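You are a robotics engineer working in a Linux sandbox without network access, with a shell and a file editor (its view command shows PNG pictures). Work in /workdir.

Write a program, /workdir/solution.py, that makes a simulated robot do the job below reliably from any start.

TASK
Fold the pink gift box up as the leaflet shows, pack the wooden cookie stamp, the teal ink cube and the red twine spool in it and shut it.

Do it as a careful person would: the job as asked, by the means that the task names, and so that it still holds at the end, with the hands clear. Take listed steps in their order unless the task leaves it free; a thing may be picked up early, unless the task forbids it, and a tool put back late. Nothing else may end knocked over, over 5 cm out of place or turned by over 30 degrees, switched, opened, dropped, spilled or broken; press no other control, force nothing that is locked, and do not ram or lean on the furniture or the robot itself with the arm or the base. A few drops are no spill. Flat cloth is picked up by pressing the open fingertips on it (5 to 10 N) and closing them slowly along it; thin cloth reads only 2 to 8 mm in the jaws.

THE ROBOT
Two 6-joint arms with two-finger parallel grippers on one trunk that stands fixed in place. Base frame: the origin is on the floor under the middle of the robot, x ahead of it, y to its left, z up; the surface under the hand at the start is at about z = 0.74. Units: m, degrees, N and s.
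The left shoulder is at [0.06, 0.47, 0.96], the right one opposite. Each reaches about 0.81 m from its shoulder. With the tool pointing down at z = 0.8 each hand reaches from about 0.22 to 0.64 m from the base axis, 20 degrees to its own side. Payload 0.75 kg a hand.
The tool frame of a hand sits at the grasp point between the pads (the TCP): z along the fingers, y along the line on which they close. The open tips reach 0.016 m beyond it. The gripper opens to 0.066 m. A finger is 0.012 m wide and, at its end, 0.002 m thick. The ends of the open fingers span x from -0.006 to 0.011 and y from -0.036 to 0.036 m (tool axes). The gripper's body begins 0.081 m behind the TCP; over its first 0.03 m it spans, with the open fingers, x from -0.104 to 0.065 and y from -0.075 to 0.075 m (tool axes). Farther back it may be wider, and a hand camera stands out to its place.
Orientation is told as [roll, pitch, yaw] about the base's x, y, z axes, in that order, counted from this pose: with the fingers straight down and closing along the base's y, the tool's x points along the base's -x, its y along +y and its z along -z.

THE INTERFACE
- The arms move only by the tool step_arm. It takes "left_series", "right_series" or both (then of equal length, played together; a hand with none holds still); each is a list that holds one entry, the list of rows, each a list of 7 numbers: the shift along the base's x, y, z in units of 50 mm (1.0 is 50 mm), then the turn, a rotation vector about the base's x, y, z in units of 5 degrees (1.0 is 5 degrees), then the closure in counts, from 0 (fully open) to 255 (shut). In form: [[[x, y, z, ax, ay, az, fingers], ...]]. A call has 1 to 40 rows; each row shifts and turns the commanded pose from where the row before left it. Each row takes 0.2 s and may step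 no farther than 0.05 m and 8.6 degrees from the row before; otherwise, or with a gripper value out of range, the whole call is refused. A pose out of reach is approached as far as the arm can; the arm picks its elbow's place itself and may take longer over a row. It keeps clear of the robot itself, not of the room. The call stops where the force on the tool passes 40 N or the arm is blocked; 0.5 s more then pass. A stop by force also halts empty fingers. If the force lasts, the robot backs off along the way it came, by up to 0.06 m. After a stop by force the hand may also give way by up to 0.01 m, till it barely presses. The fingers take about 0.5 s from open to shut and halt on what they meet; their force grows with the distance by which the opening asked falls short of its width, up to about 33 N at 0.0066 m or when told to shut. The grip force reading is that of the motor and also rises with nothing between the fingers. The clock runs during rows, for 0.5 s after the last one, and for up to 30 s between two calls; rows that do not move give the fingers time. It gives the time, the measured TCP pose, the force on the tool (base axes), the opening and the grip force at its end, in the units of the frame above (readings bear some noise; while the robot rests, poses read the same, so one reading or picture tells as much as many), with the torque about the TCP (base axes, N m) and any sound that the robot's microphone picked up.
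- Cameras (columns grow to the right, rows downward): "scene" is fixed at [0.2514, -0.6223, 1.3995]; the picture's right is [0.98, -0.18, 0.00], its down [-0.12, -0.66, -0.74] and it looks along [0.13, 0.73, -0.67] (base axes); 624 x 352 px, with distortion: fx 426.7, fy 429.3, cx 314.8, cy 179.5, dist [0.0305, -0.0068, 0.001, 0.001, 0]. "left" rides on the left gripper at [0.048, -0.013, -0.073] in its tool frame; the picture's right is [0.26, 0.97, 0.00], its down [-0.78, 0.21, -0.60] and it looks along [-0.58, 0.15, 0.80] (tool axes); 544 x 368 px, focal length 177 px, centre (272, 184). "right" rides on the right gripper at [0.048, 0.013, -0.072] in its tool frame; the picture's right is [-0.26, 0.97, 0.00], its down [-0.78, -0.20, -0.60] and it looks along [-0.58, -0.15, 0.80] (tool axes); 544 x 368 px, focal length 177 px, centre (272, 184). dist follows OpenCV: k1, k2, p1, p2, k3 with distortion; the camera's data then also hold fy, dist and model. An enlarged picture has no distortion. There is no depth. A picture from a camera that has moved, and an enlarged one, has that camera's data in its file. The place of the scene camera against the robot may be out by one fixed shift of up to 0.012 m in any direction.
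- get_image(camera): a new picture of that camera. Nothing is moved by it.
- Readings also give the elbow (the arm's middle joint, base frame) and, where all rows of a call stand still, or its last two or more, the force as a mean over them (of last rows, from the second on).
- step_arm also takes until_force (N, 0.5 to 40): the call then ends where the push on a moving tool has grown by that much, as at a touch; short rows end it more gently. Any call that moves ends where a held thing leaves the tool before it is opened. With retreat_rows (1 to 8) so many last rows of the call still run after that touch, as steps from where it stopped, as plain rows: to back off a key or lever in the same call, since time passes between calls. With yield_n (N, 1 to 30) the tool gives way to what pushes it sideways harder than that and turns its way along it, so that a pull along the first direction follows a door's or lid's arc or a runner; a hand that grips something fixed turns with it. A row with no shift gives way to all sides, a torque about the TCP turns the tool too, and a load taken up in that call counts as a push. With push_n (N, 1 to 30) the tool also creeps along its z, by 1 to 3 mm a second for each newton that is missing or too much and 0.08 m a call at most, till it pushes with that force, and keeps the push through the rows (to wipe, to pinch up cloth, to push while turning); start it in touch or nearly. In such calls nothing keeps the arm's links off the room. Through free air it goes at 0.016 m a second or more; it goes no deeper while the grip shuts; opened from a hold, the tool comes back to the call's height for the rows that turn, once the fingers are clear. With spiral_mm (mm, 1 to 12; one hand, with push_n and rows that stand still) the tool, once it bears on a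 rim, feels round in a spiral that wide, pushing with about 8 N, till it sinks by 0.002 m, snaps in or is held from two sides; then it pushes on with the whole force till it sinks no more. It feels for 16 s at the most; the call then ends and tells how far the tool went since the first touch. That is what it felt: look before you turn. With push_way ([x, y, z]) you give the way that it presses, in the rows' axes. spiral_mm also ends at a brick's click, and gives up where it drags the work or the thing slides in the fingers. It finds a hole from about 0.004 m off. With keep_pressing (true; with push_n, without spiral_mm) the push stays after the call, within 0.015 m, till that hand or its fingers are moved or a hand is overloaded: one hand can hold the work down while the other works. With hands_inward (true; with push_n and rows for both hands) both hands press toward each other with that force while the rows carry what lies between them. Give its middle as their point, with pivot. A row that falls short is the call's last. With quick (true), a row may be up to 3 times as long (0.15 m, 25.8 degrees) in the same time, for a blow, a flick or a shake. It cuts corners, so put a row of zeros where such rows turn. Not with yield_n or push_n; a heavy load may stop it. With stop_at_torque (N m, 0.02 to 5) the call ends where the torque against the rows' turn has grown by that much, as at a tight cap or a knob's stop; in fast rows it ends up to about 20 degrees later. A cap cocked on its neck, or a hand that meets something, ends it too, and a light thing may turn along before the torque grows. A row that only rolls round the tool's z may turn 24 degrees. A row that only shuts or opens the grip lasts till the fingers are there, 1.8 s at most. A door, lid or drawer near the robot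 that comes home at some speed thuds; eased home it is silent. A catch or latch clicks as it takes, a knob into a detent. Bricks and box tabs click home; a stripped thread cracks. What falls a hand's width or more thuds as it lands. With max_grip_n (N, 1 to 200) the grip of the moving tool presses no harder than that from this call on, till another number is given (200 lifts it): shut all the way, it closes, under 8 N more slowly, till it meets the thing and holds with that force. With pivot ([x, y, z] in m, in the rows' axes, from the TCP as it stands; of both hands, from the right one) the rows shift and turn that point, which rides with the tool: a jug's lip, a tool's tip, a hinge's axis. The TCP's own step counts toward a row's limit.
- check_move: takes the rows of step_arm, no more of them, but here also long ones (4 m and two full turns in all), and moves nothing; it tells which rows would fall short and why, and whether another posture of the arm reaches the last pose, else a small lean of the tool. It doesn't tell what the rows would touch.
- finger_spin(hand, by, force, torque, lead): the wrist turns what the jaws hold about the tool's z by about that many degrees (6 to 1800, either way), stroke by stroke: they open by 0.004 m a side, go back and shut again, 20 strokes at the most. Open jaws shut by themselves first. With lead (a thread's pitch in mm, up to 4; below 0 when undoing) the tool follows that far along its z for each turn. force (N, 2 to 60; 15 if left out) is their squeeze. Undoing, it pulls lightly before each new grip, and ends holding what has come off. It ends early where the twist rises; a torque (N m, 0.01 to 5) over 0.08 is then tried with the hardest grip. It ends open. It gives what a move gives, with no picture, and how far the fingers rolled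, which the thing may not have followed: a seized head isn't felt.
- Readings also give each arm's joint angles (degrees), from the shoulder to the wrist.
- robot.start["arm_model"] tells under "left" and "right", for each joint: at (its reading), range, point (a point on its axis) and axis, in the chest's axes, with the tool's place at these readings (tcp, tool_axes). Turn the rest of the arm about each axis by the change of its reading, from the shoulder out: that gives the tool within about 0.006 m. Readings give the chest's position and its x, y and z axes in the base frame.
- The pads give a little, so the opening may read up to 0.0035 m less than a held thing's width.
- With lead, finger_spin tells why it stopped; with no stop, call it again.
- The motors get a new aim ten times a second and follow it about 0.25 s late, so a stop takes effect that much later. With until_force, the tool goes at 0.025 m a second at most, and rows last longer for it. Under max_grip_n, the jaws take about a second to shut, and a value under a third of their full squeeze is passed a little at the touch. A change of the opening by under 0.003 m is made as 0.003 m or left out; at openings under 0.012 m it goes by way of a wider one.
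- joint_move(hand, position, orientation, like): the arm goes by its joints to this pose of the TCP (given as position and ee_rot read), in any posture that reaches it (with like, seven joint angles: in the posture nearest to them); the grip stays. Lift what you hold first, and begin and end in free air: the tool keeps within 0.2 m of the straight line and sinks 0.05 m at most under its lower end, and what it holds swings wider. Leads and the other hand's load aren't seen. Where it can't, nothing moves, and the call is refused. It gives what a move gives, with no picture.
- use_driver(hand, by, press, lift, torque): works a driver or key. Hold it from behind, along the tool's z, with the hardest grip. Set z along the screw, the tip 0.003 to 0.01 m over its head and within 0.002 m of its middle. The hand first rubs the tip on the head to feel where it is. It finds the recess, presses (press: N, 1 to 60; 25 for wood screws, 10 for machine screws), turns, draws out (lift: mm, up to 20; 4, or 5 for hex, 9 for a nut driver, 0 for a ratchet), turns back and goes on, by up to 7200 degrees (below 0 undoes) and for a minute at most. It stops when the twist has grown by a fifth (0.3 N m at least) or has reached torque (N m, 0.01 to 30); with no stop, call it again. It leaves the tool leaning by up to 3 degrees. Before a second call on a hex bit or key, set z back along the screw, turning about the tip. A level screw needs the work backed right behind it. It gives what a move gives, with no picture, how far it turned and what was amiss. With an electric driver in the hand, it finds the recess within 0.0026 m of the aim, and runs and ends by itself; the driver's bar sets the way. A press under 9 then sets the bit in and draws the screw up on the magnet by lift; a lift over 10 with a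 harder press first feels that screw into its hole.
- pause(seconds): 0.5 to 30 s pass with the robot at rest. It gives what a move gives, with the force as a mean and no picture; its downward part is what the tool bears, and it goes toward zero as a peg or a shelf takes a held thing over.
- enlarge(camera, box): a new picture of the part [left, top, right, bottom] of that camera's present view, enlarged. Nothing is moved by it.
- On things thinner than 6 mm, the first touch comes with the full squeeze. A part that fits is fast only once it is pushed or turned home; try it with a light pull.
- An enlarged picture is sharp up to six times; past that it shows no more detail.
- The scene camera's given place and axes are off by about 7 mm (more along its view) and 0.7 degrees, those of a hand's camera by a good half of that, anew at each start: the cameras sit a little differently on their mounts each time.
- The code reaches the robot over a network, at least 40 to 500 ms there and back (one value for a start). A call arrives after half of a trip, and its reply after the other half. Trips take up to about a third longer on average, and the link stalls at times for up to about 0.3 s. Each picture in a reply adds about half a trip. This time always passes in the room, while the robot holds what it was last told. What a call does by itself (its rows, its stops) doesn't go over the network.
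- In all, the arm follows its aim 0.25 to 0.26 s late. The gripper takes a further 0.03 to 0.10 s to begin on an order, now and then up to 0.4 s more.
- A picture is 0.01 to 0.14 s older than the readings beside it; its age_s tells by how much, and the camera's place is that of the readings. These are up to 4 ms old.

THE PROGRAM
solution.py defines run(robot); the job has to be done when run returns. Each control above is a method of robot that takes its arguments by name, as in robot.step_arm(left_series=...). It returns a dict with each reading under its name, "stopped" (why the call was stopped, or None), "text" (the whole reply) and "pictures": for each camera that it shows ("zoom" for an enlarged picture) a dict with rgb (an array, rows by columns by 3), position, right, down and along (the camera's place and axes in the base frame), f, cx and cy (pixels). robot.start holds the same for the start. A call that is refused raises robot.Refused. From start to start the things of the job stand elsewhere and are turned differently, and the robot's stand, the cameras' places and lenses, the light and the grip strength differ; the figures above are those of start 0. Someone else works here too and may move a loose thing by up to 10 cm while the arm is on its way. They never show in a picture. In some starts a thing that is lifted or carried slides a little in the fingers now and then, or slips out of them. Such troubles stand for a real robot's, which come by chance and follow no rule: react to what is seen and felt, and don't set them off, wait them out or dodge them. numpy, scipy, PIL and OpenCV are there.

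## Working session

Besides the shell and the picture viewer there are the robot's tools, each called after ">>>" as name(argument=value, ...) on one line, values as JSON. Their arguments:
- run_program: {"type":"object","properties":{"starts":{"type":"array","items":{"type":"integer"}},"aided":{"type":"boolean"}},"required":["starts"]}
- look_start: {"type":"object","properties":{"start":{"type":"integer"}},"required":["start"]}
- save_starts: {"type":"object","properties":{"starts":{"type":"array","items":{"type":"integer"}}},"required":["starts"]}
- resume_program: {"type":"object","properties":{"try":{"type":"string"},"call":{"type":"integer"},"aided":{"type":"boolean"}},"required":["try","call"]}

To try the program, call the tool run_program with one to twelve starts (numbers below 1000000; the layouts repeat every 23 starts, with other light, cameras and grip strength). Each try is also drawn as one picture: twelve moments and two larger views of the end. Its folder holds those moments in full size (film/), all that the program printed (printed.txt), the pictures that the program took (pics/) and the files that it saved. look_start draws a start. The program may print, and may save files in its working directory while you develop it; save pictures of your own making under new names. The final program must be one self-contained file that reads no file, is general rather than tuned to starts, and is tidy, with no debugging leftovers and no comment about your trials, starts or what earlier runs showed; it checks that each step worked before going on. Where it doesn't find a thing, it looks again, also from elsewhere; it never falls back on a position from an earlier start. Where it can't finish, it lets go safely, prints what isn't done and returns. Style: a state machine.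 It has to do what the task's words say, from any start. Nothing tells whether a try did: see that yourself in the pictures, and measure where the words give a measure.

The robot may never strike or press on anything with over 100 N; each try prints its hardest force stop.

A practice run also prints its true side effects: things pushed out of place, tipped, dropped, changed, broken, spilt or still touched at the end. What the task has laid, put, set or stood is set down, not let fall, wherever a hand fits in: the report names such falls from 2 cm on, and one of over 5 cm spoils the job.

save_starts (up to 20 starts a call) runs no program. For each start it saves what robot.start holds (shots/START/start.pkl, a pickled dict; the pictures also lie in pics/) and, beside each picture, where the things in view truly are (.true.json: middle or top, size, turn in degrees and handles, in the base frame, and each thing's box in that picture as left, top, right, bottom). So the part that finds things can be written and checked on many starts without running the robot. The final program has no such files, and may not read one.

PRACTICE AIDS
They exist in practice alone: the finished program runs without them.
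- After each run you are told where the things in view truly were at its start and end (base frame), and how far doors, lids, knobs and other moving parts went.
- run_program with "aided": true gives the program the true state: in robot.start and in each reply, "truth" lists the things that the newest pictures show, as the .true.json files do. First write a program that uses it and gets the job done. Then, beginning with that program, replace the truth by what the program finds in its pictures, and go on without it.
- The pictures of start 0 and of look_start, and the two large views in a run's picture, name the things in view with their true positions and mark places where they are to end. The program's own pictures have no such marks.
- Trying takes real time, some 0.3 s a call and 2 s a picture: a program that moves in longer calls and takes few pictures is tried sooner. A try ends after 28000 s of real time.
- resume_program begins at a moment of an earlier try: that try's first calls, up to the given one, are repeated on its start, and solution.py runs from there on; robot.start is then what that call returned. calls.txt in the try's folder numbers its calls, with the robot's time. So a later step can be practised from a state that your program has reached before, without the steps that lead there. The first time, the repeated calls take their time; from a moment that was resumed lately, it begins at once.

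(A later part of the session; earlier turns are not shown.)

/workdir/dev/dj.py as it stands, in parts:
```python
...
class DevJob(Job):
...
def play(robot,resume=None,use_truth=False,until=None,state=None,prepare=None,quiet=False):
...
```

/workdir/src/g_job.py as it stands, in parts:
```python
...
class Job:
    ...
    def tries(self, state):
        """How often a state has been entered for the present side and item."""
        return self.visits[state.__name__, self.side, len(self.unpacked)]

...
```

```bash
cd /workdir && cat src/f_moves.py
```

```text
# The handwork

def leaning(heading, lean):
    """Direction from the fingertips to the wrist."""
    return turn(Z, heading) @ turn(Y, lean) @ Z


def hand_at(place, point, wrist, closing, finger=0.0):
    """Tip frame for a point (mm) and directions in a frame; finger is that point's offset on the closing line."""
    axes = tool_axes(-np.asarray(wrist, float), np.asarray(closing, float))
    return place @ frame(np.asarray(point, float) * MM, axes) @ frame([0, -finger, 0])


def raised(pose, height):
    return frame(height * Z) @ pose


def pinching(carton, name, along, hand, lean, gap, x, height=0.0):
    """One fingertip stands on the card at a flap's crease, the other lies outward of it."""
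    height += 1.5 + 2 * np.sin(np.radians(max(-lean, 0)))
    return Stance(hand_at(carton.crease(name), (x, along, height), leaning(0, lean), hand * X, -hand * gap / 2), gap)


def backed(pose, distance):
    return pose @ frame([0, 0, -distance])


def pinch_courses(carton, name, length, along, roll, tilt=1.6):
    """The open hand stands astride a flap, tilted so that the outer fingertip is lower than the card's top."""
    edge = length * np.cos(np.radians(carton.angles[name]))
    x = max(edge - 63.3, -5)
    for hand in (1, -1):
        def astride(height=0.0, out=0.0, lean=tilt, gap=OPEN_GAP):
            return pinching(carton, name, along, hand, lean, gap, x + out, height)

        yield Course(start=[astride(45)], over=[astride(25, 3), astride(5, 1)], near=[astride(5)], down=[astride()],
                     close=[astride(gap=(edge - x - 2) * MM)], roll=[astride(lean=-roll / 2), astride(lean=-roll)])


def pinch_up(body, carton, name, length, along, roll, attempt):
    """Lift a flap a little: the outer fingertip pinches its edge, and the hand rolls in about the inner one."""
    arm, crease, load = body.left, carton.crease(name), -24 * Z
    courses = pinch_courses(carton, name, length, along, roll, (1.6, 2.2, 1.0)[attempt % 3])
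    course = body.begin(arm, courses, carton, list(PANELS))
    hand = np.sign(course[0].pose[:3, 1] @ crease[:3, 0])
    body.go({arm: course.over}, 0.08)
    for _ in range(3):
        body.go({arm: course.near}, 0.1)
        body.settle(arm)
        body.go({arm: course.down}, 0.02)
        if abs((arm.pose - arm.target)[:3, 3] @ crease[:3, 0]) < 0.0018:
            break
    body.press(arm, load)
    body.squeeze(arm, (length - 9) * MM, 3, max_grip_n=6)
    body.move(arm, [course.close[0].pose], 0.004, push=load)
    gap = arm.gap
    x = (apply(inverse(crease), arm.pose[:3, 3])[0] - gap / 2) / MM
    rolling = [pinching(carton, name, along, hand, -lean, gap, x).pose for lean in (0, 2, *np.linspace(4, roll, 6))]
    body.move(arm, rolling, 0.05, push=load)
    body.call("pause", seconds=3)
    body.move(arm, rolling[-2:-5:-1], 0.05, push=load / 3)
    body.squeeze(arm, OPEN_GAP, 3)
    body.move(arm, [raised(arm.target, 0.003), pinching(carton, name, along, hand, 0, OPEN_GAP, x + 4, 45).pose])


def front_stance(carton, tip, lean, skew, hand, gap, push=np.zeros(3)):
    """A hand over the front wall, with its outer fingertip at a point (mm) and a force in the crease's frame."""
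    crease = carton.crease("front")
    wrist = turn(Y, lean) @ turn(X, skew) @ Z
    pose = hand_at(crease, np.add(tip, (0, -26, 0)), wrist, hand * slope(-lean), hand * max(gap, CARD) / 2)
    return Stance(pose, gap, crease[:3, :3] @ push)


def front_grip(carton, hand, angle, gap=0.0, radius=41):
    """A hand in the plane of the front wall at an angle, with a finger on each side."""
    return front_stance(carton, turn(Y, -angle) @ [radius, 0, -1.5 - gap / 2 / MM], 90 - angle, *hand, gap)


FRONT_HANDS = list(product((0, 14, -14, 26, -26), (1, -1)))
FRONT_PANELS = ["front", "base", "left front ear", "right front ear"]


def erect_courses(carton):
    """The fingers get around the creased front wall, grip it and turn it past upright."""
    rest = np.radians(carton.angles["front"])
    for hand in FRONT_HANDS:
        def under(x, z):
            return front_stance(carton, (x, 0, z), 45, *hand, 0.03)

        yield Course(start=[under(85, 50)], near=[under(68, 6)],
                     grip=[under(61 * (np.cos(rest) - np.sin(rest)) + 9, 6), front_grip(carton, hand, 45)],
                     turn=[front_grip(carton, hand, angle) for angle in np.linspace(56, 115, 6)],
                     back=[front_grip(carton, hand, angle) for angle in np.linspace(102, 66, 4)],
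                     leave=[front_grip(carton, hand, 66, 0.03, radius) for radius in (41, 90)])


def astride_courses(carton, angle):
    """The open fingers come down astride the raised front wall."""
    for hand in FRONT_HANDS:
        yield Course(start=[front_grip(carton, hand, angle, 0.05, 100)], near=[front_grip(carton, hand, angle, 0.05, 50)])


def over_courses(carton, top, radius=55):
    """One fingertip gets behind the raised front wall and pushes it in; far over, its flat ears give way."""
    rest = min(carton.angles["front"], 82)
    for hand in FRONT_HANDS:
        def pushing(angle, force=0.0, off=0.0):
            lean = np.interp(angle, (90, 160), (8, 19))
            tip = turn(Y, -angle) @ [radius, 0, -1.5]
            if angle < 90 - lean:
                tip = turn(Y, -angle) @ [62.7, 0, -1.5] - (62.7 - radius) * leaning(0, lean)
            return front_stance(carton, tip + off * X, lean, *hand, 0.03 + off * MM, force * slope(angle + 90))

        first = pushing(rest, off=12)
        yield Course(start=[first._replace(pose=raised(first.pose, 0.04))], near=[first],
                     push=[pushing(angle, (angle - rest) / 12) for angle in np.linspace(rest, min(top, 140), 7)],
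                     force=[pushing(angle, (angle - 126) / 3) for angle in np.arange(top, 147, -4)[::-1]],
                     back=[*(pushing(angle) for angle in (145, 125, 105, 88) if angle < top), pushing(85, off=10)],
                     leave=[first._replace(pose=raised(pushing(85, off=12).pose, 0.04))])


def flap_courses(carton, side):
    """The open fingertips come down on a flat side."""
    s = sign_of(side)
    for heading, lean, x, roll in product((90, 70, 50, 110), (30, 20), (0, 14), (90, 270, 60, 240, 120, 300)):
        pose = carton.base @ frame([x * MM, s * 0.182, CARD], hand_axes(s * heading, lean, roll))
        yield [Stance(raised(pose, height), OPEN_GAP) for height in (0.04, 0.006, 0)]


def hold_down(body, carton, side, force=18):
    arm = body.arms[side]
    course = body.travel(arm, flap_courses(carton, side), carton, side_panels_of(side)[:3])
    body.go({arm: course[1:2]}, 0.1)
    body.go({arm: course[2:]}, 0.02)
    body.press(arm, -force * Z)


def hand_axes(heading, lean, roll):
    """Tool axes for a hand that leans toward a heading; at no roll the fingers close in the plane of the lean."""
    return turn(Z, heading) @ turn(Y, lean) @ turn(Z, roll - 90) @ DOWN


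FINGER_EDGES = np.array([(*(finger_size(depth) * turn(Z, angle)[:2, 0]), -depth)
                         for depth in range(0, 60, 2) for angle in range(0, 360, 30)]) * MM


def against(carton, name, point, axes):
    """The shut hand's tip frame over a point (mm) of a flap, with the fingers just touching its outer face."""
    flap = carton.flap(name)
    pose = frame(apply(flap, np.array([*point, 0]) * MM), carton.base[:3, :3] @ axes)
    beyond, height = carton.beside(name, apply(pose, FINGER_EDGES))
    return frame(-flap[:3, 2] * (height[beyond < 0].max() + CARD / 2)) @ pose


def sign_of(side):
    return 1 if side == "left" else -1


def ear_courses(carton, side, end, top=152):
    """The shut fingertips get behind an ear, low down, swing it in (to the ninth stance) and let it come back."""
    name, s = f"{side} {end} ear", sign_of(side)
    point = (45, -15 * np.sign(carton.crease(name)[2, 1]))
    angles = [*np.linspace(carton.angles[name], top, 7), top - 25, top - 55]
    shares = np.clip(np.array(angles) / top, 0, 1)
    states = [carton.bent({name: angle, end: (1 - k) * carton.angles[end] + k * 92}) for angle, k in zip(angles, shares)]
    choices = {"back": ((62, 75), (110, 128, 146), (32, 40, 48), (24, 36)),
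               "front": ((110, 140), (72, 90), (8, 20, 32), (30, 42))}[end]
    for h0, h1, l0, l1, roll, twist in product(*choices, (0, 180), (0, 35, -35)):
        poses = [against(state, name, point, hand_axes(s * (h0 + k * (h1 - h0)), l0 + k * (l1 - l0), roll + twist))
                 for state, k in zip(states, shares)]
        first, last = (frame(-0.012 * states[k].flap(name)[:3, 2]) @ poses[k] for k in (0, -1))
        yield [Stance(pose, 0) for pose in (backed(first, 0.05), first, *poses, backed(last, 0.05))]


def slope(angle):
    """Direction in a crease's frame, so many degrees up from outward."""
    return turn(Y, -angle) @ X


def on_inner(outer, curl, radius, off=1.5):
    """A point (mm, in the outer wall's crease frame) over the inner wall, for two angles of the rolled side."""
    inner = outer + curl
    return 63.1 * slope(outer) + 6.6 * slope(outer + curl / 2) + radius * slope(inner) + off * slope(inner - 90)


def side_stance(carton, side, tip, lean, gap, finger, hand, twist=0):
    """A hand that leans outward over a side, its lower (-1) or upper (1) fingertip at a point."""
    crease, s = carton.crease(side + " outer"), sign_of(side)
    return Stance(hand_at(crease, tip + [0, 14 * s, 0], turn(X, -8 * s) @ leaning(0, lean),
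                          hand * turn(Z, twist) @ slope(-lean), -hand * finger * gap / 2), gap)


def curl_courses(carton, side, lean=45, overlap=22):
    """The lower finger slips under a side's raised edge (third stance), then curls the side up and inward."""
    def lifting(outer, curl):
        if outer + curl < 90 - lean:
            return on_inner(outer, curl, 61) - overlap * leaning(0, lean)
        return on_inner(outer, curl, 61 - overlap, 2.5)

    shapes = [(12, 6), (22, 13), (32, 21), (45, 31), (60, 42), (76, 53), (90, 66)]
    tips = np.array([(152, 0, 60), (144, 0, 18), *(lifting(*shape) for shape in shapes)])
    for hand in (1, -1):
        yield [side_stance(carton, side, tip, lean, OPEN_GAP, -1, hand) for tip in tips]


def roll_courses(carton, side, radius=42, depth=32):
    """The upper fingertip folds the inner wall over while the lower one keeps the outer wall hard against the ears,
    which would else get in the way. Then the first rises a little as they close, so that the tabs slide over the
    floor to their slots, and a twist about the ridge drives them in."""
    outer, curl = carton.angles[side + " outer"], min(carton.angles[side + " top"] + carton.angles[side + " inner"], 110)
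    for first_lean, twist, hand in product((30, 22), (0, 7, -7), (1, -1)):
        def pushing(outer, curl, off=3):
            return side_stance(carton, side, on_inner(outer, curl, radius, off), first_lean, OPEN_GAP, 1, hand, twist)

        def pinching(tip, lean):
            gap = max((-0.5 - tip[0]) / np.cos(np.radians(lean)), ([-3, 0, 64] - tip) @ slope(-lean))
            return side_stance(carton, side, tip, lean, gap * MM, 1, hand, twist)

        def seating(lean):
            sine, cosine = np.sin(np.radians(-lean)), np.cos(np.radians(lean))
            gap = (9.5 + depth * sine) / cosine
            tip = np.array([-8, 0, 63.1 - depth * cosine - gap * sine])
            return side_stance(carton, side, tip, lean, gap * MM, 1, hand, twist)

        first, folded = pushing(outer, curl, 22), on_inner(90, 145, radius)
        yield Course(
            start=[first._replace(pose=backed(first.pose, 0.05))], near=[first],
            push=[pushing(*shape) for shape in np.linspace((outer, curl), (90, 85), 6)],
            fold=[pinching(on_inner(90, curl, radius), lean) for curl, lean in np.linspace((100, first_lean), (145, -12), 6)],
            close=[pinching(np.array([x, 0, z]), lean) for x, z, lean in np.linspace((*folded[::2], -12), (-10, 33, -4), 5)],
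            seat=[seating(lean) for lean in (-2, -7, -12, -17)])


def wing_courses(carton, place, top=144):
    """The left hand grips the lifted wing, slides the blank to a place by it, and there raises the back wall."""
    rest = carton.angles["back"] * (carton.angles["back"] > 12)
    wing = carton.bent({"left wing": carton.angles["left wing"] - 20 if rest else 0}).flap("left wing")

    def swung(angle, straighten=0, place=place):
        keys = (0, 45, 70, 105, 135)
        lid, bend = np.interp(angle, keys, (0, 0, 0, 0, -3)), np.interp(angle, keys, (45, 30, 19, 6, 0))
        return Carton(place, {"back": angle, "lid": lid, "left wing": -straighten if straighten else bend})

    resting = Carton(place, {"back": 78, "left wing": -3})
    for skew, hand in product((-18, -9, 0), (1, -1)):
        def under(x, z):
            return Stance(hand_at(wing, (x, -12, z), leaning(1.1 * skew, 45), hand * leaning(1.1 * skew, -45),
                                  -hand * 0.025), 0.05)

        def holding(state, out=0.0, gap=0.0):
            pose = hand_at(state.flap("left wing"), (36, -12, 0), turn(Z, skew) @ X, hand * Z)
            return Stance(backed(pose, out), gap)

        stops = [holding(swung(rest, place=stop)) for stop in np.linspace(carton.place, place, 5)]
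        yield Course(
            start=[under(80, 50)], near=[under(64, 3)], grip=[under(44, 2), stops[0]], slide=stops[1:],
            swing=[holding(swung(angle)) for angle in np.linspace(rest + 9, top, 15)],
            back=[holding(swung(*shape)) for shape in ((130, 4), (115, 10), (100, 16), (85, 20))],
            rest=[holding(resting)], leave=[holding(resting, out, 0.04) for out in (0, 0.04)])


WING_PANELS = ["left wing", "lid", "tuck", "back"]


def grip_wing(body, carton, place):
    """Gives the course for raising the back wall at a place, if the fingers have got hold of the wing."""
    arm = body.left
    course = approach(body, arm, wing_courses(carton, place), carton, WING_PANELS, 4)
    body.go({arm: course.grip}, 0.04, max_grip_n=30)
    body.squeeze(arm, 0, 5)
    if arm.gap > 0.0012:
        return course
    body.go({arm: course.grip[:1] + course.near + course.start}, 0.06)


def raise_back_wall(body, course, place):
    arm = body.left
    body.go({arm: course.slide}, 0.06, keep=True)
    blank = Carton(place)
    blank.coming = [blank.bent({"back": angle}) for angle in range(70, 151, 10)]
    hold_down(body, blank, "right")
    body.go({arm: course.swing}, 0.06, keep=True)
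    body.call("pause", seconds=5)
    body.go({arm: course.back}, 0.06)
    body.call("pause", seconds=2)
    body.go({arm: course.rest}, 0.06)
    body.squeeze(arm, 0.04, 3)
    body.go({arm: course.leave}, 0.1)
    body.press(body.right, 0 * Z, 2)
    body.move(body.right, [raised(body.right.target, height) for height in (0.003, 0.06)])


def erect_front_wall(body, carton):
    arm = body.left
    course = approach(body, arm, erect_courses(carton), carton, FRONT_PANELS)
    body.go({arm: course.grip}, 0.04, max_grip_n=200)
    body.squeeze(arm, 0, 4)
    body.go({arm: course.turn}, 0.04)
< truncated lines 299-362 >
...)
    for pitch, hand in product((10, 22), (1, -1)):
        pose = hand_at(carton.flap("lid"), (height, s * 55, 0), turn(Z, -s * pitch) @ Y * s, hand * Z)
        yield [Stance(backed(pose, 0.1), 0.05), Stance(pose, 0.05)]


def carry_courses(carton, places):
    """The fingers come down over the tuck, grip the lid, draw it upright and slide the box through some places."""
    stops = [carton.place]
    for place in places:
        stops += list(np.linspace(stops[-1], place, int(abs(place[2] - stops[-1][2]) / 0.4) + 2)[1:])
    leant = apply(inverse(carton.base) @ carton.flap("lid"), [0.12, 0, 0])[0] / MM
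    for lean, hand in product((0, 22, 45, -22), (1, -1)):
        def holding(place, x, z, gap=0.0, out=0.0):
            pose = hand_at(lying(*place), (x, 1.2 * lean, z), leaning(90, lean), hand * X)
            return Stance(backed(pose, out), gap)

        yield Course(start=[holding(stops[0], leant, 153, OPEN_GAP, 0.1)], down=[holding(stops[0], leant, 153, OPEN_GAP)],
                     upright=[holding(stops[0], 68, 153, 0.012)],
                     carry=[*(holding(stop, 70, 156) for stop in stops), holding(stops[-1], 70, 153)],
                     leave=[holding(stops[-1], leant, 153, OPEN_GAP, out) for out in (0, 0.1)])


def carry(body, carton, places):
    arm = body.left
    course = body.begin(arm, carry_courses(carton, places), carton, ["lid", "tuck", "left wing", "right wing"], 2)
    body.go({arm: course.down}, 0.08)
    body.go({arm: course.upright}, 0.04)
    body.settle(arm)
    body.squeeze(arm, 0, 6, max_grip_n=30)
    body.go({arm: course.carry}, 0.06, keep=True)
    body.squeeze(arm, 0.012, 3)
    body.go({arm: course.leave}, 0.1)


class Hold:
    """A hand that grips a panel of the box and keeps it down."""

    def __init__(self, body, arm, carton, panel):
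        self.body, self.arm, self.carton, self.panel = body, arm, carton, panel
        self.grasp = inverse(carton.panel(panel)) @ arm.target

    def pose(self, carton):
        return carton.panel(self.panel) @ self.grasp

    def take(self, poses, force=0, speed=0.05):
        self.body.move(self.arm, poses, speed, gap=0, push=-force * Z)

    def shift(self, old, new, force):
        """Slide the box over the table from one place to another, and bear down on it again."""
        grasp = inverse(lying(*old)) @ self.arm.target
        self.body.press(self.arm, -1 * Z)
        self.take([lying(*place) @ grasp for place in np.linspace(old, new, 5)[1:]], 1)
        self.body.press(self.arm, -force * Z)

    def let_go(self, way):
        self.body.press(self.arm, 0 * Z)
        self.body.squeeze(self.arm, 0.04, 3)
        self.body.move(self.arm, [backed(self.arm.target, way)])


def grip_lid(body, carton, side, force, height=48):
    """The right hand grips the lid from one side and bears down along it."""
    arm = body.right
    course = body.begin(arm, lid_courses(carton, side, height), carton, ["lid", side + " wing"])
    body.go({arm: course[1:]}, 0.06)
    body.settle(arm)
    body.squeeze(arm, 0, 7, max_grip_n=30)
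    body.press(arm, -force * carton.flap("back")[:3, 0])
    return Hold(body, arm, carton, "lid")


def pull_upright(hold, carton, aim):
    """Draw the upright lid to where the back wall has an angle, while the load keeps the base from sliding."""
    hold.take([hold.pose(carton.bent({"back": aim, "lid": 90 - aim}))], 12, 0.015)


def side_panels_of(side):
    return [f"{side} {name}" for name in ("outer", "top", "inner", "front ear", "back ear")]


def curl_side(body, hold, carton, side):
    """The holding hand tips the box so that a side's edge rises; the left hand gets under it and curls it up."""
    arm, s = body.left, sign_of(side)
    course = body.travel(arm, curl_courses(carton, side), carton, side_panels_of(side))
    level, pivot = hold.arm.target, carton.base @ frame([0, -s * 0.0933, 0])
    hold.take([pivot @ frame(axes=turn(X, s * 10)) @ inverse(pivot) @ level], 0, 0.03)
    try:
        body.go({arm: course[1:2]}, 0.06)
        body.settle(arm)
        body.go({arm: course[2:3]}, 0.04)
    finally:
        hold.take([level], 12, 0.03)
    body.go({arm: course[3:]}, 0.04)
    body.call("pause", seconds=4)
    body.go({arm: course[5:-1][::-1]}, 0.05)
    body.move(arm, [frame(carton.base[:3, 1] * s * 0.04 + 0.03 * Z) @ arm.target])


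def roll_side(body, carton, side):
    """Fold a side's inner wall over the ears and pinch it till its tabs click."""
    arm, clicks = body.left, body.clicks
    course = body.travel(arm, roll_courses(carton, side), carton, side_panels_of(side))
    body.go({arm: course.near}, 0.06)
    body.settle(arm)
    body.go({arm: course.push + course.fold}, 0.04, max_grip_n=200)
    body.call("pause", seconds=3)
    for force in (8, 12, 16, 16, 20, 20):
        body.go({arm: course.close}, 0.015)
        body.go({arm: [course.seat[0]._replace(gap=0)]}, 0.02)
        body.press(arm, -force * Z)
        body.go({arm: [stance._replace(gap=0, push=-force * Z) for stance in course.seat[1:]]}, 0.02)
        body.call("pause", seconds=2)
        body.press(arm, -3 * Z)
        body.squeeze(arm, 0.034, 3)
        if body.clicks >= clicks + 2:
            break
    body.move(arm, [course.seat[0].pose, backed(course.seat[0].pose, 0.08)], 0.08)


def rounding(angle, radius, off=0.0):
    """Where (mm, in a crease's frame) a fingertip pushes a flap of the lid, which gives way a little."""
    return turn(Y, -angle) @ [radius, 0, -2.5 - off] + [0, 0, 4 * np.sin(np.radians(max(angle, 0)))]


def round_courses(carton, name, skews, closing, radius=42):
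    """One fingertip gets behind a flap of the lid and takes it round, while the other stays behind the lid."""
    crease, rest = carton.crease(name), carton.angles[name]
    for skew, hand in product(skews, (1, -1)):
        def leading(angle, off=0.0, behind=7):
            tip = rounding(angle, radius, off)
            gap = max(tip[2] + behind, 0) * MM
            return Stance(hand_at(crease, tip, turn(Z, skew) @ X, hand * Z, hand * gap / 2), gap)

        first, last = leading(rest, 16), leading(0.45 * closing[-1], 0, 14)
        yield Course(
            start=[first._replace(pose=backed(first.pose, 0.05))], near=[first],
            push=[leading(angle) for angle in np.linspace(rest, 90, 7)],
            close=[leading(angle, 0, 2) for angle in closing],
            release=[*(leading(angle, 0, 3) for angle in closing[-2::-1]), leading(90, 0, 8), last],
            leave=[last._replace(pose=backed(last.pose, 0.06))])


def approach(body, arm, courses, carton, touched, still=None):
    """Bring a hand exactly to the near stance of the best of some courses, and give that course."""
    course = body.begin(arm, courses, carton, touched, still)
    body.go({arm: course.near}, 0.08)
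    body.settle(arm)
    return course


def bend_tuck(body, carton):
    """Crease the tuck no further than leaves it spring to press on the front wall."""
    arm = body.left
    course = approach(body, arm, round_courses(carton, "tuck", (0, 25, -25), (105, 120)), carton, ["tuck", "lid"], 10)
    body.follow(arm, [course.push[k] for k in (1, 1, 2, 2, 2, 3, 3, 4, 5, 6)] + course.close, 0.04, max_grip_n=200)
    body.call("pause", seconds=4)
    body.go({arm: course.release + course.leave}, 0.06)


def flatten_wing(body, arm, carton, side):
    """Pinch a wing flat on the lid, from behind the lid's plane on, and keep hold; gives the course for letting go."""
    name, skews = side + " wing", -sign_of(side) * np.array([0, 15, 30, 45])
    carton = carton.bent({name: min(carton.angles[name], -2)})
    courses = round_courses(carton, name, skews, (105, 120, 135, 150, 165, 178))
    course = approach(body, arm, courses, carton, [name, "lid"], 10)
    body.go({arm: course.push + course.close}, 0.04, max_grip_n=200)
    body.squeeze(arm, 0, 4)
    return course


def shut_courses(carton):
    """One fingertip takes the tuck round till the wings stop it; at a lid that stands ajar, both squeeze it round.
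    The fingers grip the corner between lid and tuck and swing it down till the tuck is in; then the one on the lid
    presses it home."""
    rest = carton.angles["lid"]
    ajar, top = rest > 30, min(rest, 42)
    radius = 24 if ajar else 38
    for steep, sideways, hand in product((38, 46), (0, 20, -20), (1, -1)):
        def leaned(place, tip, steep, offset):
            wrist = turn(slope(90 - steep), sideways) @ slope(-steep)
            return hand_at(place, tip, wrist, hand * slope(90 - steep), hand * offset)

        def leading(angle, off=0.0):
            tip = rounding(angle, radius, off)
            gap = np.clip((tip[2] + 9) * MM / np.cos(np.radians(steep)), 0, OPEN_GAP)
            return Stance(leaned(carton.crease("tuck"), tip, steep, gap / 2), gap)

        corner = turn(Y, -115) @ [radius, 0, -1.5]
        width = (corner[2] + 1.5) / np.cos(np.radians(steep))
        spot = [115, 0, 0] + corner - width * slope(90 - steep)

        def cornering(lid, steep=steep, gap=0.0, force=0.0):
            back = np.interp(lid, (top, 70), (carton.angles["back"], 90))
            pose = leaned(carton.bent({"back": back, "lid": lid}).flap("lid"), spot, steep, -(gap or width * MM) / 2)
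            return Stance(pose, gap, -force * Z)

        last, gripping = cornering(90, 90, OPEN_GAP), (top, steep, width * MM + 0.003)
        if ajar:
            first = cornering(rest - 2, 56, OPEN_GAP)
            push = [cornering(*shape) for shape in np.linspace((rest, 56, 0.05), gripping, 5)]
        else:
            first = leading(carton.angles["tuck"], 14)
            push = [*(leading(angle) for angle in np.linspace(carton.angles["tuck"], 100, 4)[1:]), cornering(*gripping)]
        yield Course(
            start=[first._replace(pose=backed(first.pose, 0.05))], near=[first], push=push,
            swing=[cornering(lid, force=4) for lid in np.linspace(top, 70, 7)],
            press=[cornering(71, steep + 18, width * MM + 0.008), cornering(74, steep + 34, OPEN_GAP),
                   cornering(80, 87, OPEN_GAP), last],
            leave=[last._replace(pose=raised(last.pose, 0.06))])


def grip_corner(body, carton):
    """The left hand takes the corner between lid and tuck; gives the course for shutting."""
    arm = body.left
    course = approach(body, arm, shut_courses(carton), carton, ["lid", "tuck"], 5)
    body.follow(arm, course.push, 0.04, 1.5)
    body.squeeze(arm, 0, 6, max_grip_n=10)
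    return course


def swing_lid_shut(body, course):
    arm = body.left
    for stance in course.swing[::2] + course.press:
        body.go({arm: [stance]}, 0.04)
    for force in (12, 18, 24, 28):
        height = arm.pose[2, 3]
        body.press(arm, -force * Z)
        body.call("pause", seconds=3)
        if force > 12 and height - arm.pose[2, 3] < 0.001:
            break
    body.press(arm, -3 * Z)
    body.go({arm: course.leave}, 0.05)


def steps_between(old, new):
    """Frames that lead from one to another in steps too short for anything to pass through the box unnoticed."""
    distance, angle = apart(old, new)
    count = int(max(distance / 0.025, angle / 10)) + 1
    return [blend(old, new, (k + 1) / count) for k in range(count)]


def transfer_course(item, grasp, places, height, slack=0.032):
    """The stances that take an item, in a grasp, through some frames of its top; it is carried at a height."""
    def holding(place, slack=0.0, out=0.0):
        return Stance(backed(place @ grasp, out), min(width + slack, OPEN_GAP))

    source, goal, (width, tall) = places[0], places[-1], bulk(item, places[0])
    way = [raised(place, TABLE + tall + height - place[2, 3]) for place in places]
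    way[1:] = [place for old, new in zip(way, way[1:]) for place in steps_between(old, new)]
    return Course(start=[holding(source, OPEN_GAP, 0.07)], near=[holding(source, slack, 0.02)],
                  grip=[holding(source, slack)], carry=[holding(place) for place in way],
                  lower=[holding(raised(goal, 0.012))], place=[holding(raised(goal, -0.001))],
                  leave=[holding(place, 0.009) for place in (goal, raised(goal, 0.03), way[-2])])


def grasp_at(heading, lean, hand):
    """Tip frame, in that of an item's top, with the fingers level on two sides of it."""
    return frame([0, 0, -0.011], hand_axes(heading, lean, 90 * hand))


def headings(item, place):
    return range(0, 360, 180 if bulk(item, place)[1] > ITEM_HEIGHT else 90 if item.width == item.size else 30)


def fetch_courses(item, source, relays):
    """The right hand brings an item to one of some relays: spots on the table, each with a turn of the item."""
    for relay, heading, lean, hand in product(relays, headings(item, source), (0, 15, 28, 40), (1, -1)):
        yield transfer_course(item, grasp_at(heading, lean, hand), [source, relayed(item, source, *relay)], 0.036)


def relayed(item, source, spot, spin):
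    return frame([*spot, TABLE + bulk(item, source)[1]], turn(Z, spin) @ source[:3, :3])


def inside(carton, place):
    return (np.abs(apply(inverse(carton.base), place[:3, 3])[:2]) < [0.052, 0.08]).all()


def stow_courses(item, source, carton):
    """The left hand sets an item on its spot in the box, leaning toward the front and clear of the lid."""
    def at(x, y):
        return carton.base @ frame([x * MM, y * MM, CARD + bulk(item, source)[1]], turn(Z, 180 - heading))

    side, (x, y) = np.sign(apply(inverse(carton.base), source[:3, 3])[1]), item.spot
    ways = product(([(x - 50, side * 100)], [(x - 50, side * 150)]), (0, 7), [0.032])
    if inside(carton, source):
        ways = product([[]], (-10, 0, 7, 14), (0.018, 0.01))
    for (bends, more, slack), heading, hand in product(ways, headings(item, source), (1, -1)):
        places = [source, *(at(*point) for point in (*bends, (x - 15, y), (x, y)))]
        yield transfer_course(item, grasp_at(heading, item.lean + more, hand), places, 0.078, slack)


def transfer(body, arm, course):
    """Tells whether an item was in the fingers up to its goal. Where its way is barred, it is taken back."""
    def holds():
        return abs(arm.gap - course.carry[0].gap) < 0.007

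    body.go({arm: course.near}, 0.08)
    body.settle(arm)
    body.go({arm: course.grip}, 0.04)
    body.squeeze(arm, 0, 6, max_grip_n=25)
    way = [stance.pose for stance in course.grip + course.carry + course.lower]
    try:
        for stretch in (way[1:-1], way[-1:]):
            if holds():
                body.move(arm, stretch, 0.09)
    except Trouble:
        if holds():
            body.move(arm, way[np.argmin([apart(pose, arm.pose)[0] for pose in way])::-1], 0.06)
        raise
    if not holds():
        body.squeeze(arm, course.grip[0].gap, 3)
        body.move(arm, [raised(arm.target, max(TABLE + 0.1 - arm.target[2, 3], 0))])
        return False
    body.settle(arm)
    body.move(arm, [course.place[0].pose], 0.03)
    body.squeeze(arm, course.leave[0].gap, 4)
    body.go({arm: course.leave}, 0.08)
    return True
```

```bash
cd /workdir && sed -n 296,366p src/f_moves.py; cat dev/dry.py; (time python3 dev/dry.py 16) 2>&1 | tail -50
```

```text
    body.go({arm: course.grip}, 0.04, max_grip_n=200)
    body.squeeze(arm, 0, 4)
    body.go({arm: course.turn}, 0.04)
    body.call("pause", seconds=3)
    body.go({arm: course.back}, 0.04)
    body.go({arm: course.leave}, 0.08)


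def push_front_wall(body, carton, top):
    """Push the front wall in to an angle, and let it spring back."""
    arm = body.left
    course = approach(body, arm, over_courses(carton, top), carton, FRONT_PANELS)
    body.go({arm: course.push}, 0.04)
    for stance in course.force:
        body.go({arm: [stance]}, 0.02)
        body.call("pause", seconds=2)
        if np.linalg.norm(arm.force) > 28:
            break
    body.call("pause", seconds=5)
    body.go({arm: course.back + course.leave}, 0.06)


def stand_front_wall(body, carton, angle):
    """Close the fingers on the front wall where it is to stand; near upright, its crease keeps it there."""
    arm = body.left
    course = approach(body, arm, astride_courses(carton, angle), carton, FRONT_PANELS)
    body.squeeze(arm, 0, 6, max_grip_n=10)
    body.squeeze(arm, 0.03, 3)
    body.go({arm: course.start}, 0.1)


def drag_courses(carton, places):
    """The upright fingertips come down on the flat left side (third stance) and take the box through some places."""
    for heading in (0, 180):
        poses = [hand_at(lying(*place), (0, 138, 3), Z, turn(Z, heading) @ X) for place in (carton.place, *places)]
        yield [Stance(pose, OPEN_GAP) for pose in (raised(poses[0], 0.04), raised(poses[0], 0.006), *poses)]


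def drag(body, carton, places, force=22):
    arm = body.left
    course = body.begin(arm, drag_courses(carton, places), carton, side_panels_of("left")[:3], 3)
    body.go({arm: course[1:2]}, 0.1)
    body.settle(arm)
    body.go({arm: course[2:3]}, 0.02)
    body.press(arm, -force * Z)
    stances = []
    for old, new in zip(course[2:], course[3:]):
        way = (new.pose - old.pose)[:3, 3]
        push = -force * Z + 0.45 * force * way / max(np.linalg.norm(way), 0.005)
        stances += [Stance(blend(old.pose, new.pose, share), OPEN_GAP, push) for share in (0.05, 1)]
    body.go({arm: stances}, 0.05)
    body.press(arm, -force * Z)
    body.move(arm, [raised(arm.target, 0.003), raised(arm.target, 0.04)])


def push_ear(body, arm, carton, side, end, top=156):
    course = body.travel(arm, ear_courses(carton, side, end, top), carton, [f"{side} {end} ear"])
    body.go({arm: course[1:2]}, 0.08)
    body.settle(arm)
    body.go({arm: course[2:9]}, 0.04)
    body.call("pause", seconds=4)
    body.go({arm: course[9:]}, 0.04)


def lid_courses(carton, side, height):
    """The fingers reach over a wing, one on each face, as far as the lid."""
    s = sign_of(side)
    for pitch, hand in product((10, 22), (1, -1)):
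        pose = hand_at(carton.flap("lid"), (height, s * 55, 0), turn(Z, -s * pitch) @ Y * s, hand * Z)
        yield [Stance(backed(pose, 0.1), 0.05), Stance(pose, 0.05)]

"""Dry run of the Job against a kinematic stand-in: dry.py <layouts...>; with no layout, runs solution.py."""
import sys,inspect; sys.path.insert(0,'/workdir/dev')
import dv,dj
from dj import *
os.chdir('/workdir/tmp'); LAY=pickle.load(open('/workdir/dev/layouts.pkl','rb'))
class Fake:
    class Refused(Exception): pass
    rows=0
    def __init__(s,k): s.start=pickle.load(open('/workdir/shots/%d/start.pkl'%k,'rb')); s.T=LAY[k]; s.k=k
    def __getattr__(s,name):
        def f(**kw):
            for k in('left_series','right_series'):
                if k in kw:
                    r=np.array(kw[k][0]); assert len(r)<=40
                    a,b=np.linalg.norm(r[:,:3],axis=1).max(),np.linalg.norm(r[:,3:6],axis=1).max()*5
                    if a>1 or b>8.6: print('!! ROW TOO LONG',a,b)
                    s.rows+=len(r)
            s.rows+=3+5*kw.get('seconds',0); c=kw.get('camera','scene')
            return {'t':s.rows/5,'text':'','stopped':None,'pictures':{c:s.start['pictures'][c]},**({'heard':'click click'} if 'roll_side' in [f.function for f in inspect.stack(0)[:12]] else {})}
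        return f
_call=Body.call
def call(self,name,**kw):
    r=_call(self,name,**kw); st={f.function:f.frame for f in inspect.stack(0)[:7]}
    for a in self.arms.values():
        a.q=a.aim-a.offset
        if a.grip<255: a.gap=.066*(1-a.grip/255)
        elif a.side+'_series' in kw and 'squeeze' in st:
            a.gap=st['transfer'].f_locals['course'].carry[0].gap if 'transfer' in st else next((g for n,g in dict(pinch_up=.062,flatten_wing=.0065,grip_corner=.045).items() if n in st),.002)
    return r
Body.call=call
def stub(F):
    b=F.T['pink gift box']; P=np.array([*b['centre'][:2],np.radians(b['yaw']+90)])
    dv.track=lambda v,c,d:(1,c); dv.sweep=lambda v,c,*a:Carton(P); dv.agreement=lambda *a:(1,99); dv.refine=lambda v,c,*a:c
    dv.table_edge=lambda v:.252 if F.k in(3,6,9,17) else .205 if F.k in(5,18) else .18
    dv.lock_on=lambda v,c:type('R',(),dict(view=v))(); dv.calibrate=lambda a,f,p:(P,.1)
    t=F.T['teal ink cube']; tray=inverse(lying(*t['centre'][:2],np.radians(t['yaw'])))
    dv.bare_table=lambda v,s:(np.abs(apply(tray,[*s,0])[:2])-[.05,.125]).max()>.045
    def spot(s,view,item,centre,span,least=0):
        fn=[f.function for f in inspect.stack(0)[:4]]; t=F.T.get(item.name) or F.T['teal ink cube']
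        if 'seek' in fn: s.places[item]=frame([*t['centre'][:2],.763],turn(Z,t['yaw']))
        elif 'reach_item' in fn: s.places[item]=inspect.stack(0)[1].frame.f_locals['before']
        else: s.places[item]=s.carton.base
        return True
    DevJob.spot=spot
if len(sys.argv)>1:
    for k in map(int,sys.argv[1:]):
        F=Fake(k); stub(F); print('== layout',k); play(F)
else:
    import runpy; F=Fake(16); stub(F); runpy.run_path('/workdir/solution.py')['run'](F)
     B=86 |352 245 -62  ~  
     F=88 |352 245 -62  ~  
[251 496s] roll_side
     B=90 Lfe=90 Lbe=90 Lo=90 Lt=85 Li=95 |352 245 -62  ~  
     B=90 |352 245 -62  ~  
[275 543s] fold_back_ear
     B=90 |375 220 -188  ~  
     Rbe=85 |375 220 -188  ~  
[304 603s] fold_front_ear
  cost 0.9 left ['right front ear'] post 0.04 (d0.53 pitch50 slack23) right back ear/fing32@10:1 front/fing64@8:4
     Rfe=85 |375 220 -188  ~  
[312 624s] curl_side
     Ro=50 Rt=22 Ri=0 |375 220 -188  ~  
[324 654s] square_walls
[324 654s] roll_side
     Rfe=90 Rbe=90 Ro=90 Rt=85 Ri=95 |375 220 -188  ~  
[333 667s] fetch_item
     right [300. -40.] post 0.00 (d0.50 pitch46 slack26) 
[351 702s] stow_item
     B=90 |375 220 -188  ~  
     left [344. 195.] post 0.41 (d0.57 pitch59 slack16) left inner/fing64@19:8 left top/fing64@19:8 base/fing10@18:9
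[369 731s] fetch_item
     right [300. -40.] post 0.00 (d0.50 pitch37 slack26) 
[387 766s] stow_item
     B=90 |375 220 -188  ~  
     left [352. 251.] post 0.41 (d0.57 pitch59 slack16) right inner/fing64@21:7 right top/fing64@21:7 base/fing10@20:9
[405 797s] fetch_item
     right [260.  -5.] post 0.00 (d0.51 pitch55 slack25) 
[423 831s] stow_item
     B=90 |375 220 -188  ~  
     left [395. 217.] post 0.08 (d0.54 pitch50 slack21) front/fing64@23:5 stand/rail@2:8
[441 864s] crease_tuck
     B=90 |375 220 -188  ~  
     B=90 |375 220 -188  ~  
     tuck=60 |375 220 -188  ~  
[475 918s] fold_right_wing
     Rw=172 |375 220 -188  ~  
[489 940s] fold_left_wing
     tuck=60 Lw=172 Rw=104 |375 220 -188  ~  
[502 962s] shut_lid
[528 1010s] check_lid
     lid=90 tuck=90 Lw=104 |375 220 -188  ~  
[531 1015s] check_lid
     lid=90 |375 220 -188  ~  
Not done: the lid is down, but a flap sticks out.
[535 1023s] end, real 61s

real	1m2.507s
user	1m1.743s
sys	0m0.123s
```

```bash
cd /workdir
cat > solution.py <<'E'
import sys; sys.path.insert(0,'/workdir/dev')
from dj import *
def prepare(J):
    step=DevJob.step
    def f(s,state):
        if s.side=='right' or s.tries(s.roll_side)>=2: print('[%d] STOP'%s.body.robot.n, s.side); return None
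        return step(s,state)
    DevJob.step=f
def run(robot): play(robot,quiet=True,prepare=prepare)
E
cp solution.py dev/stub_left.py
```

```text
(no output)
```

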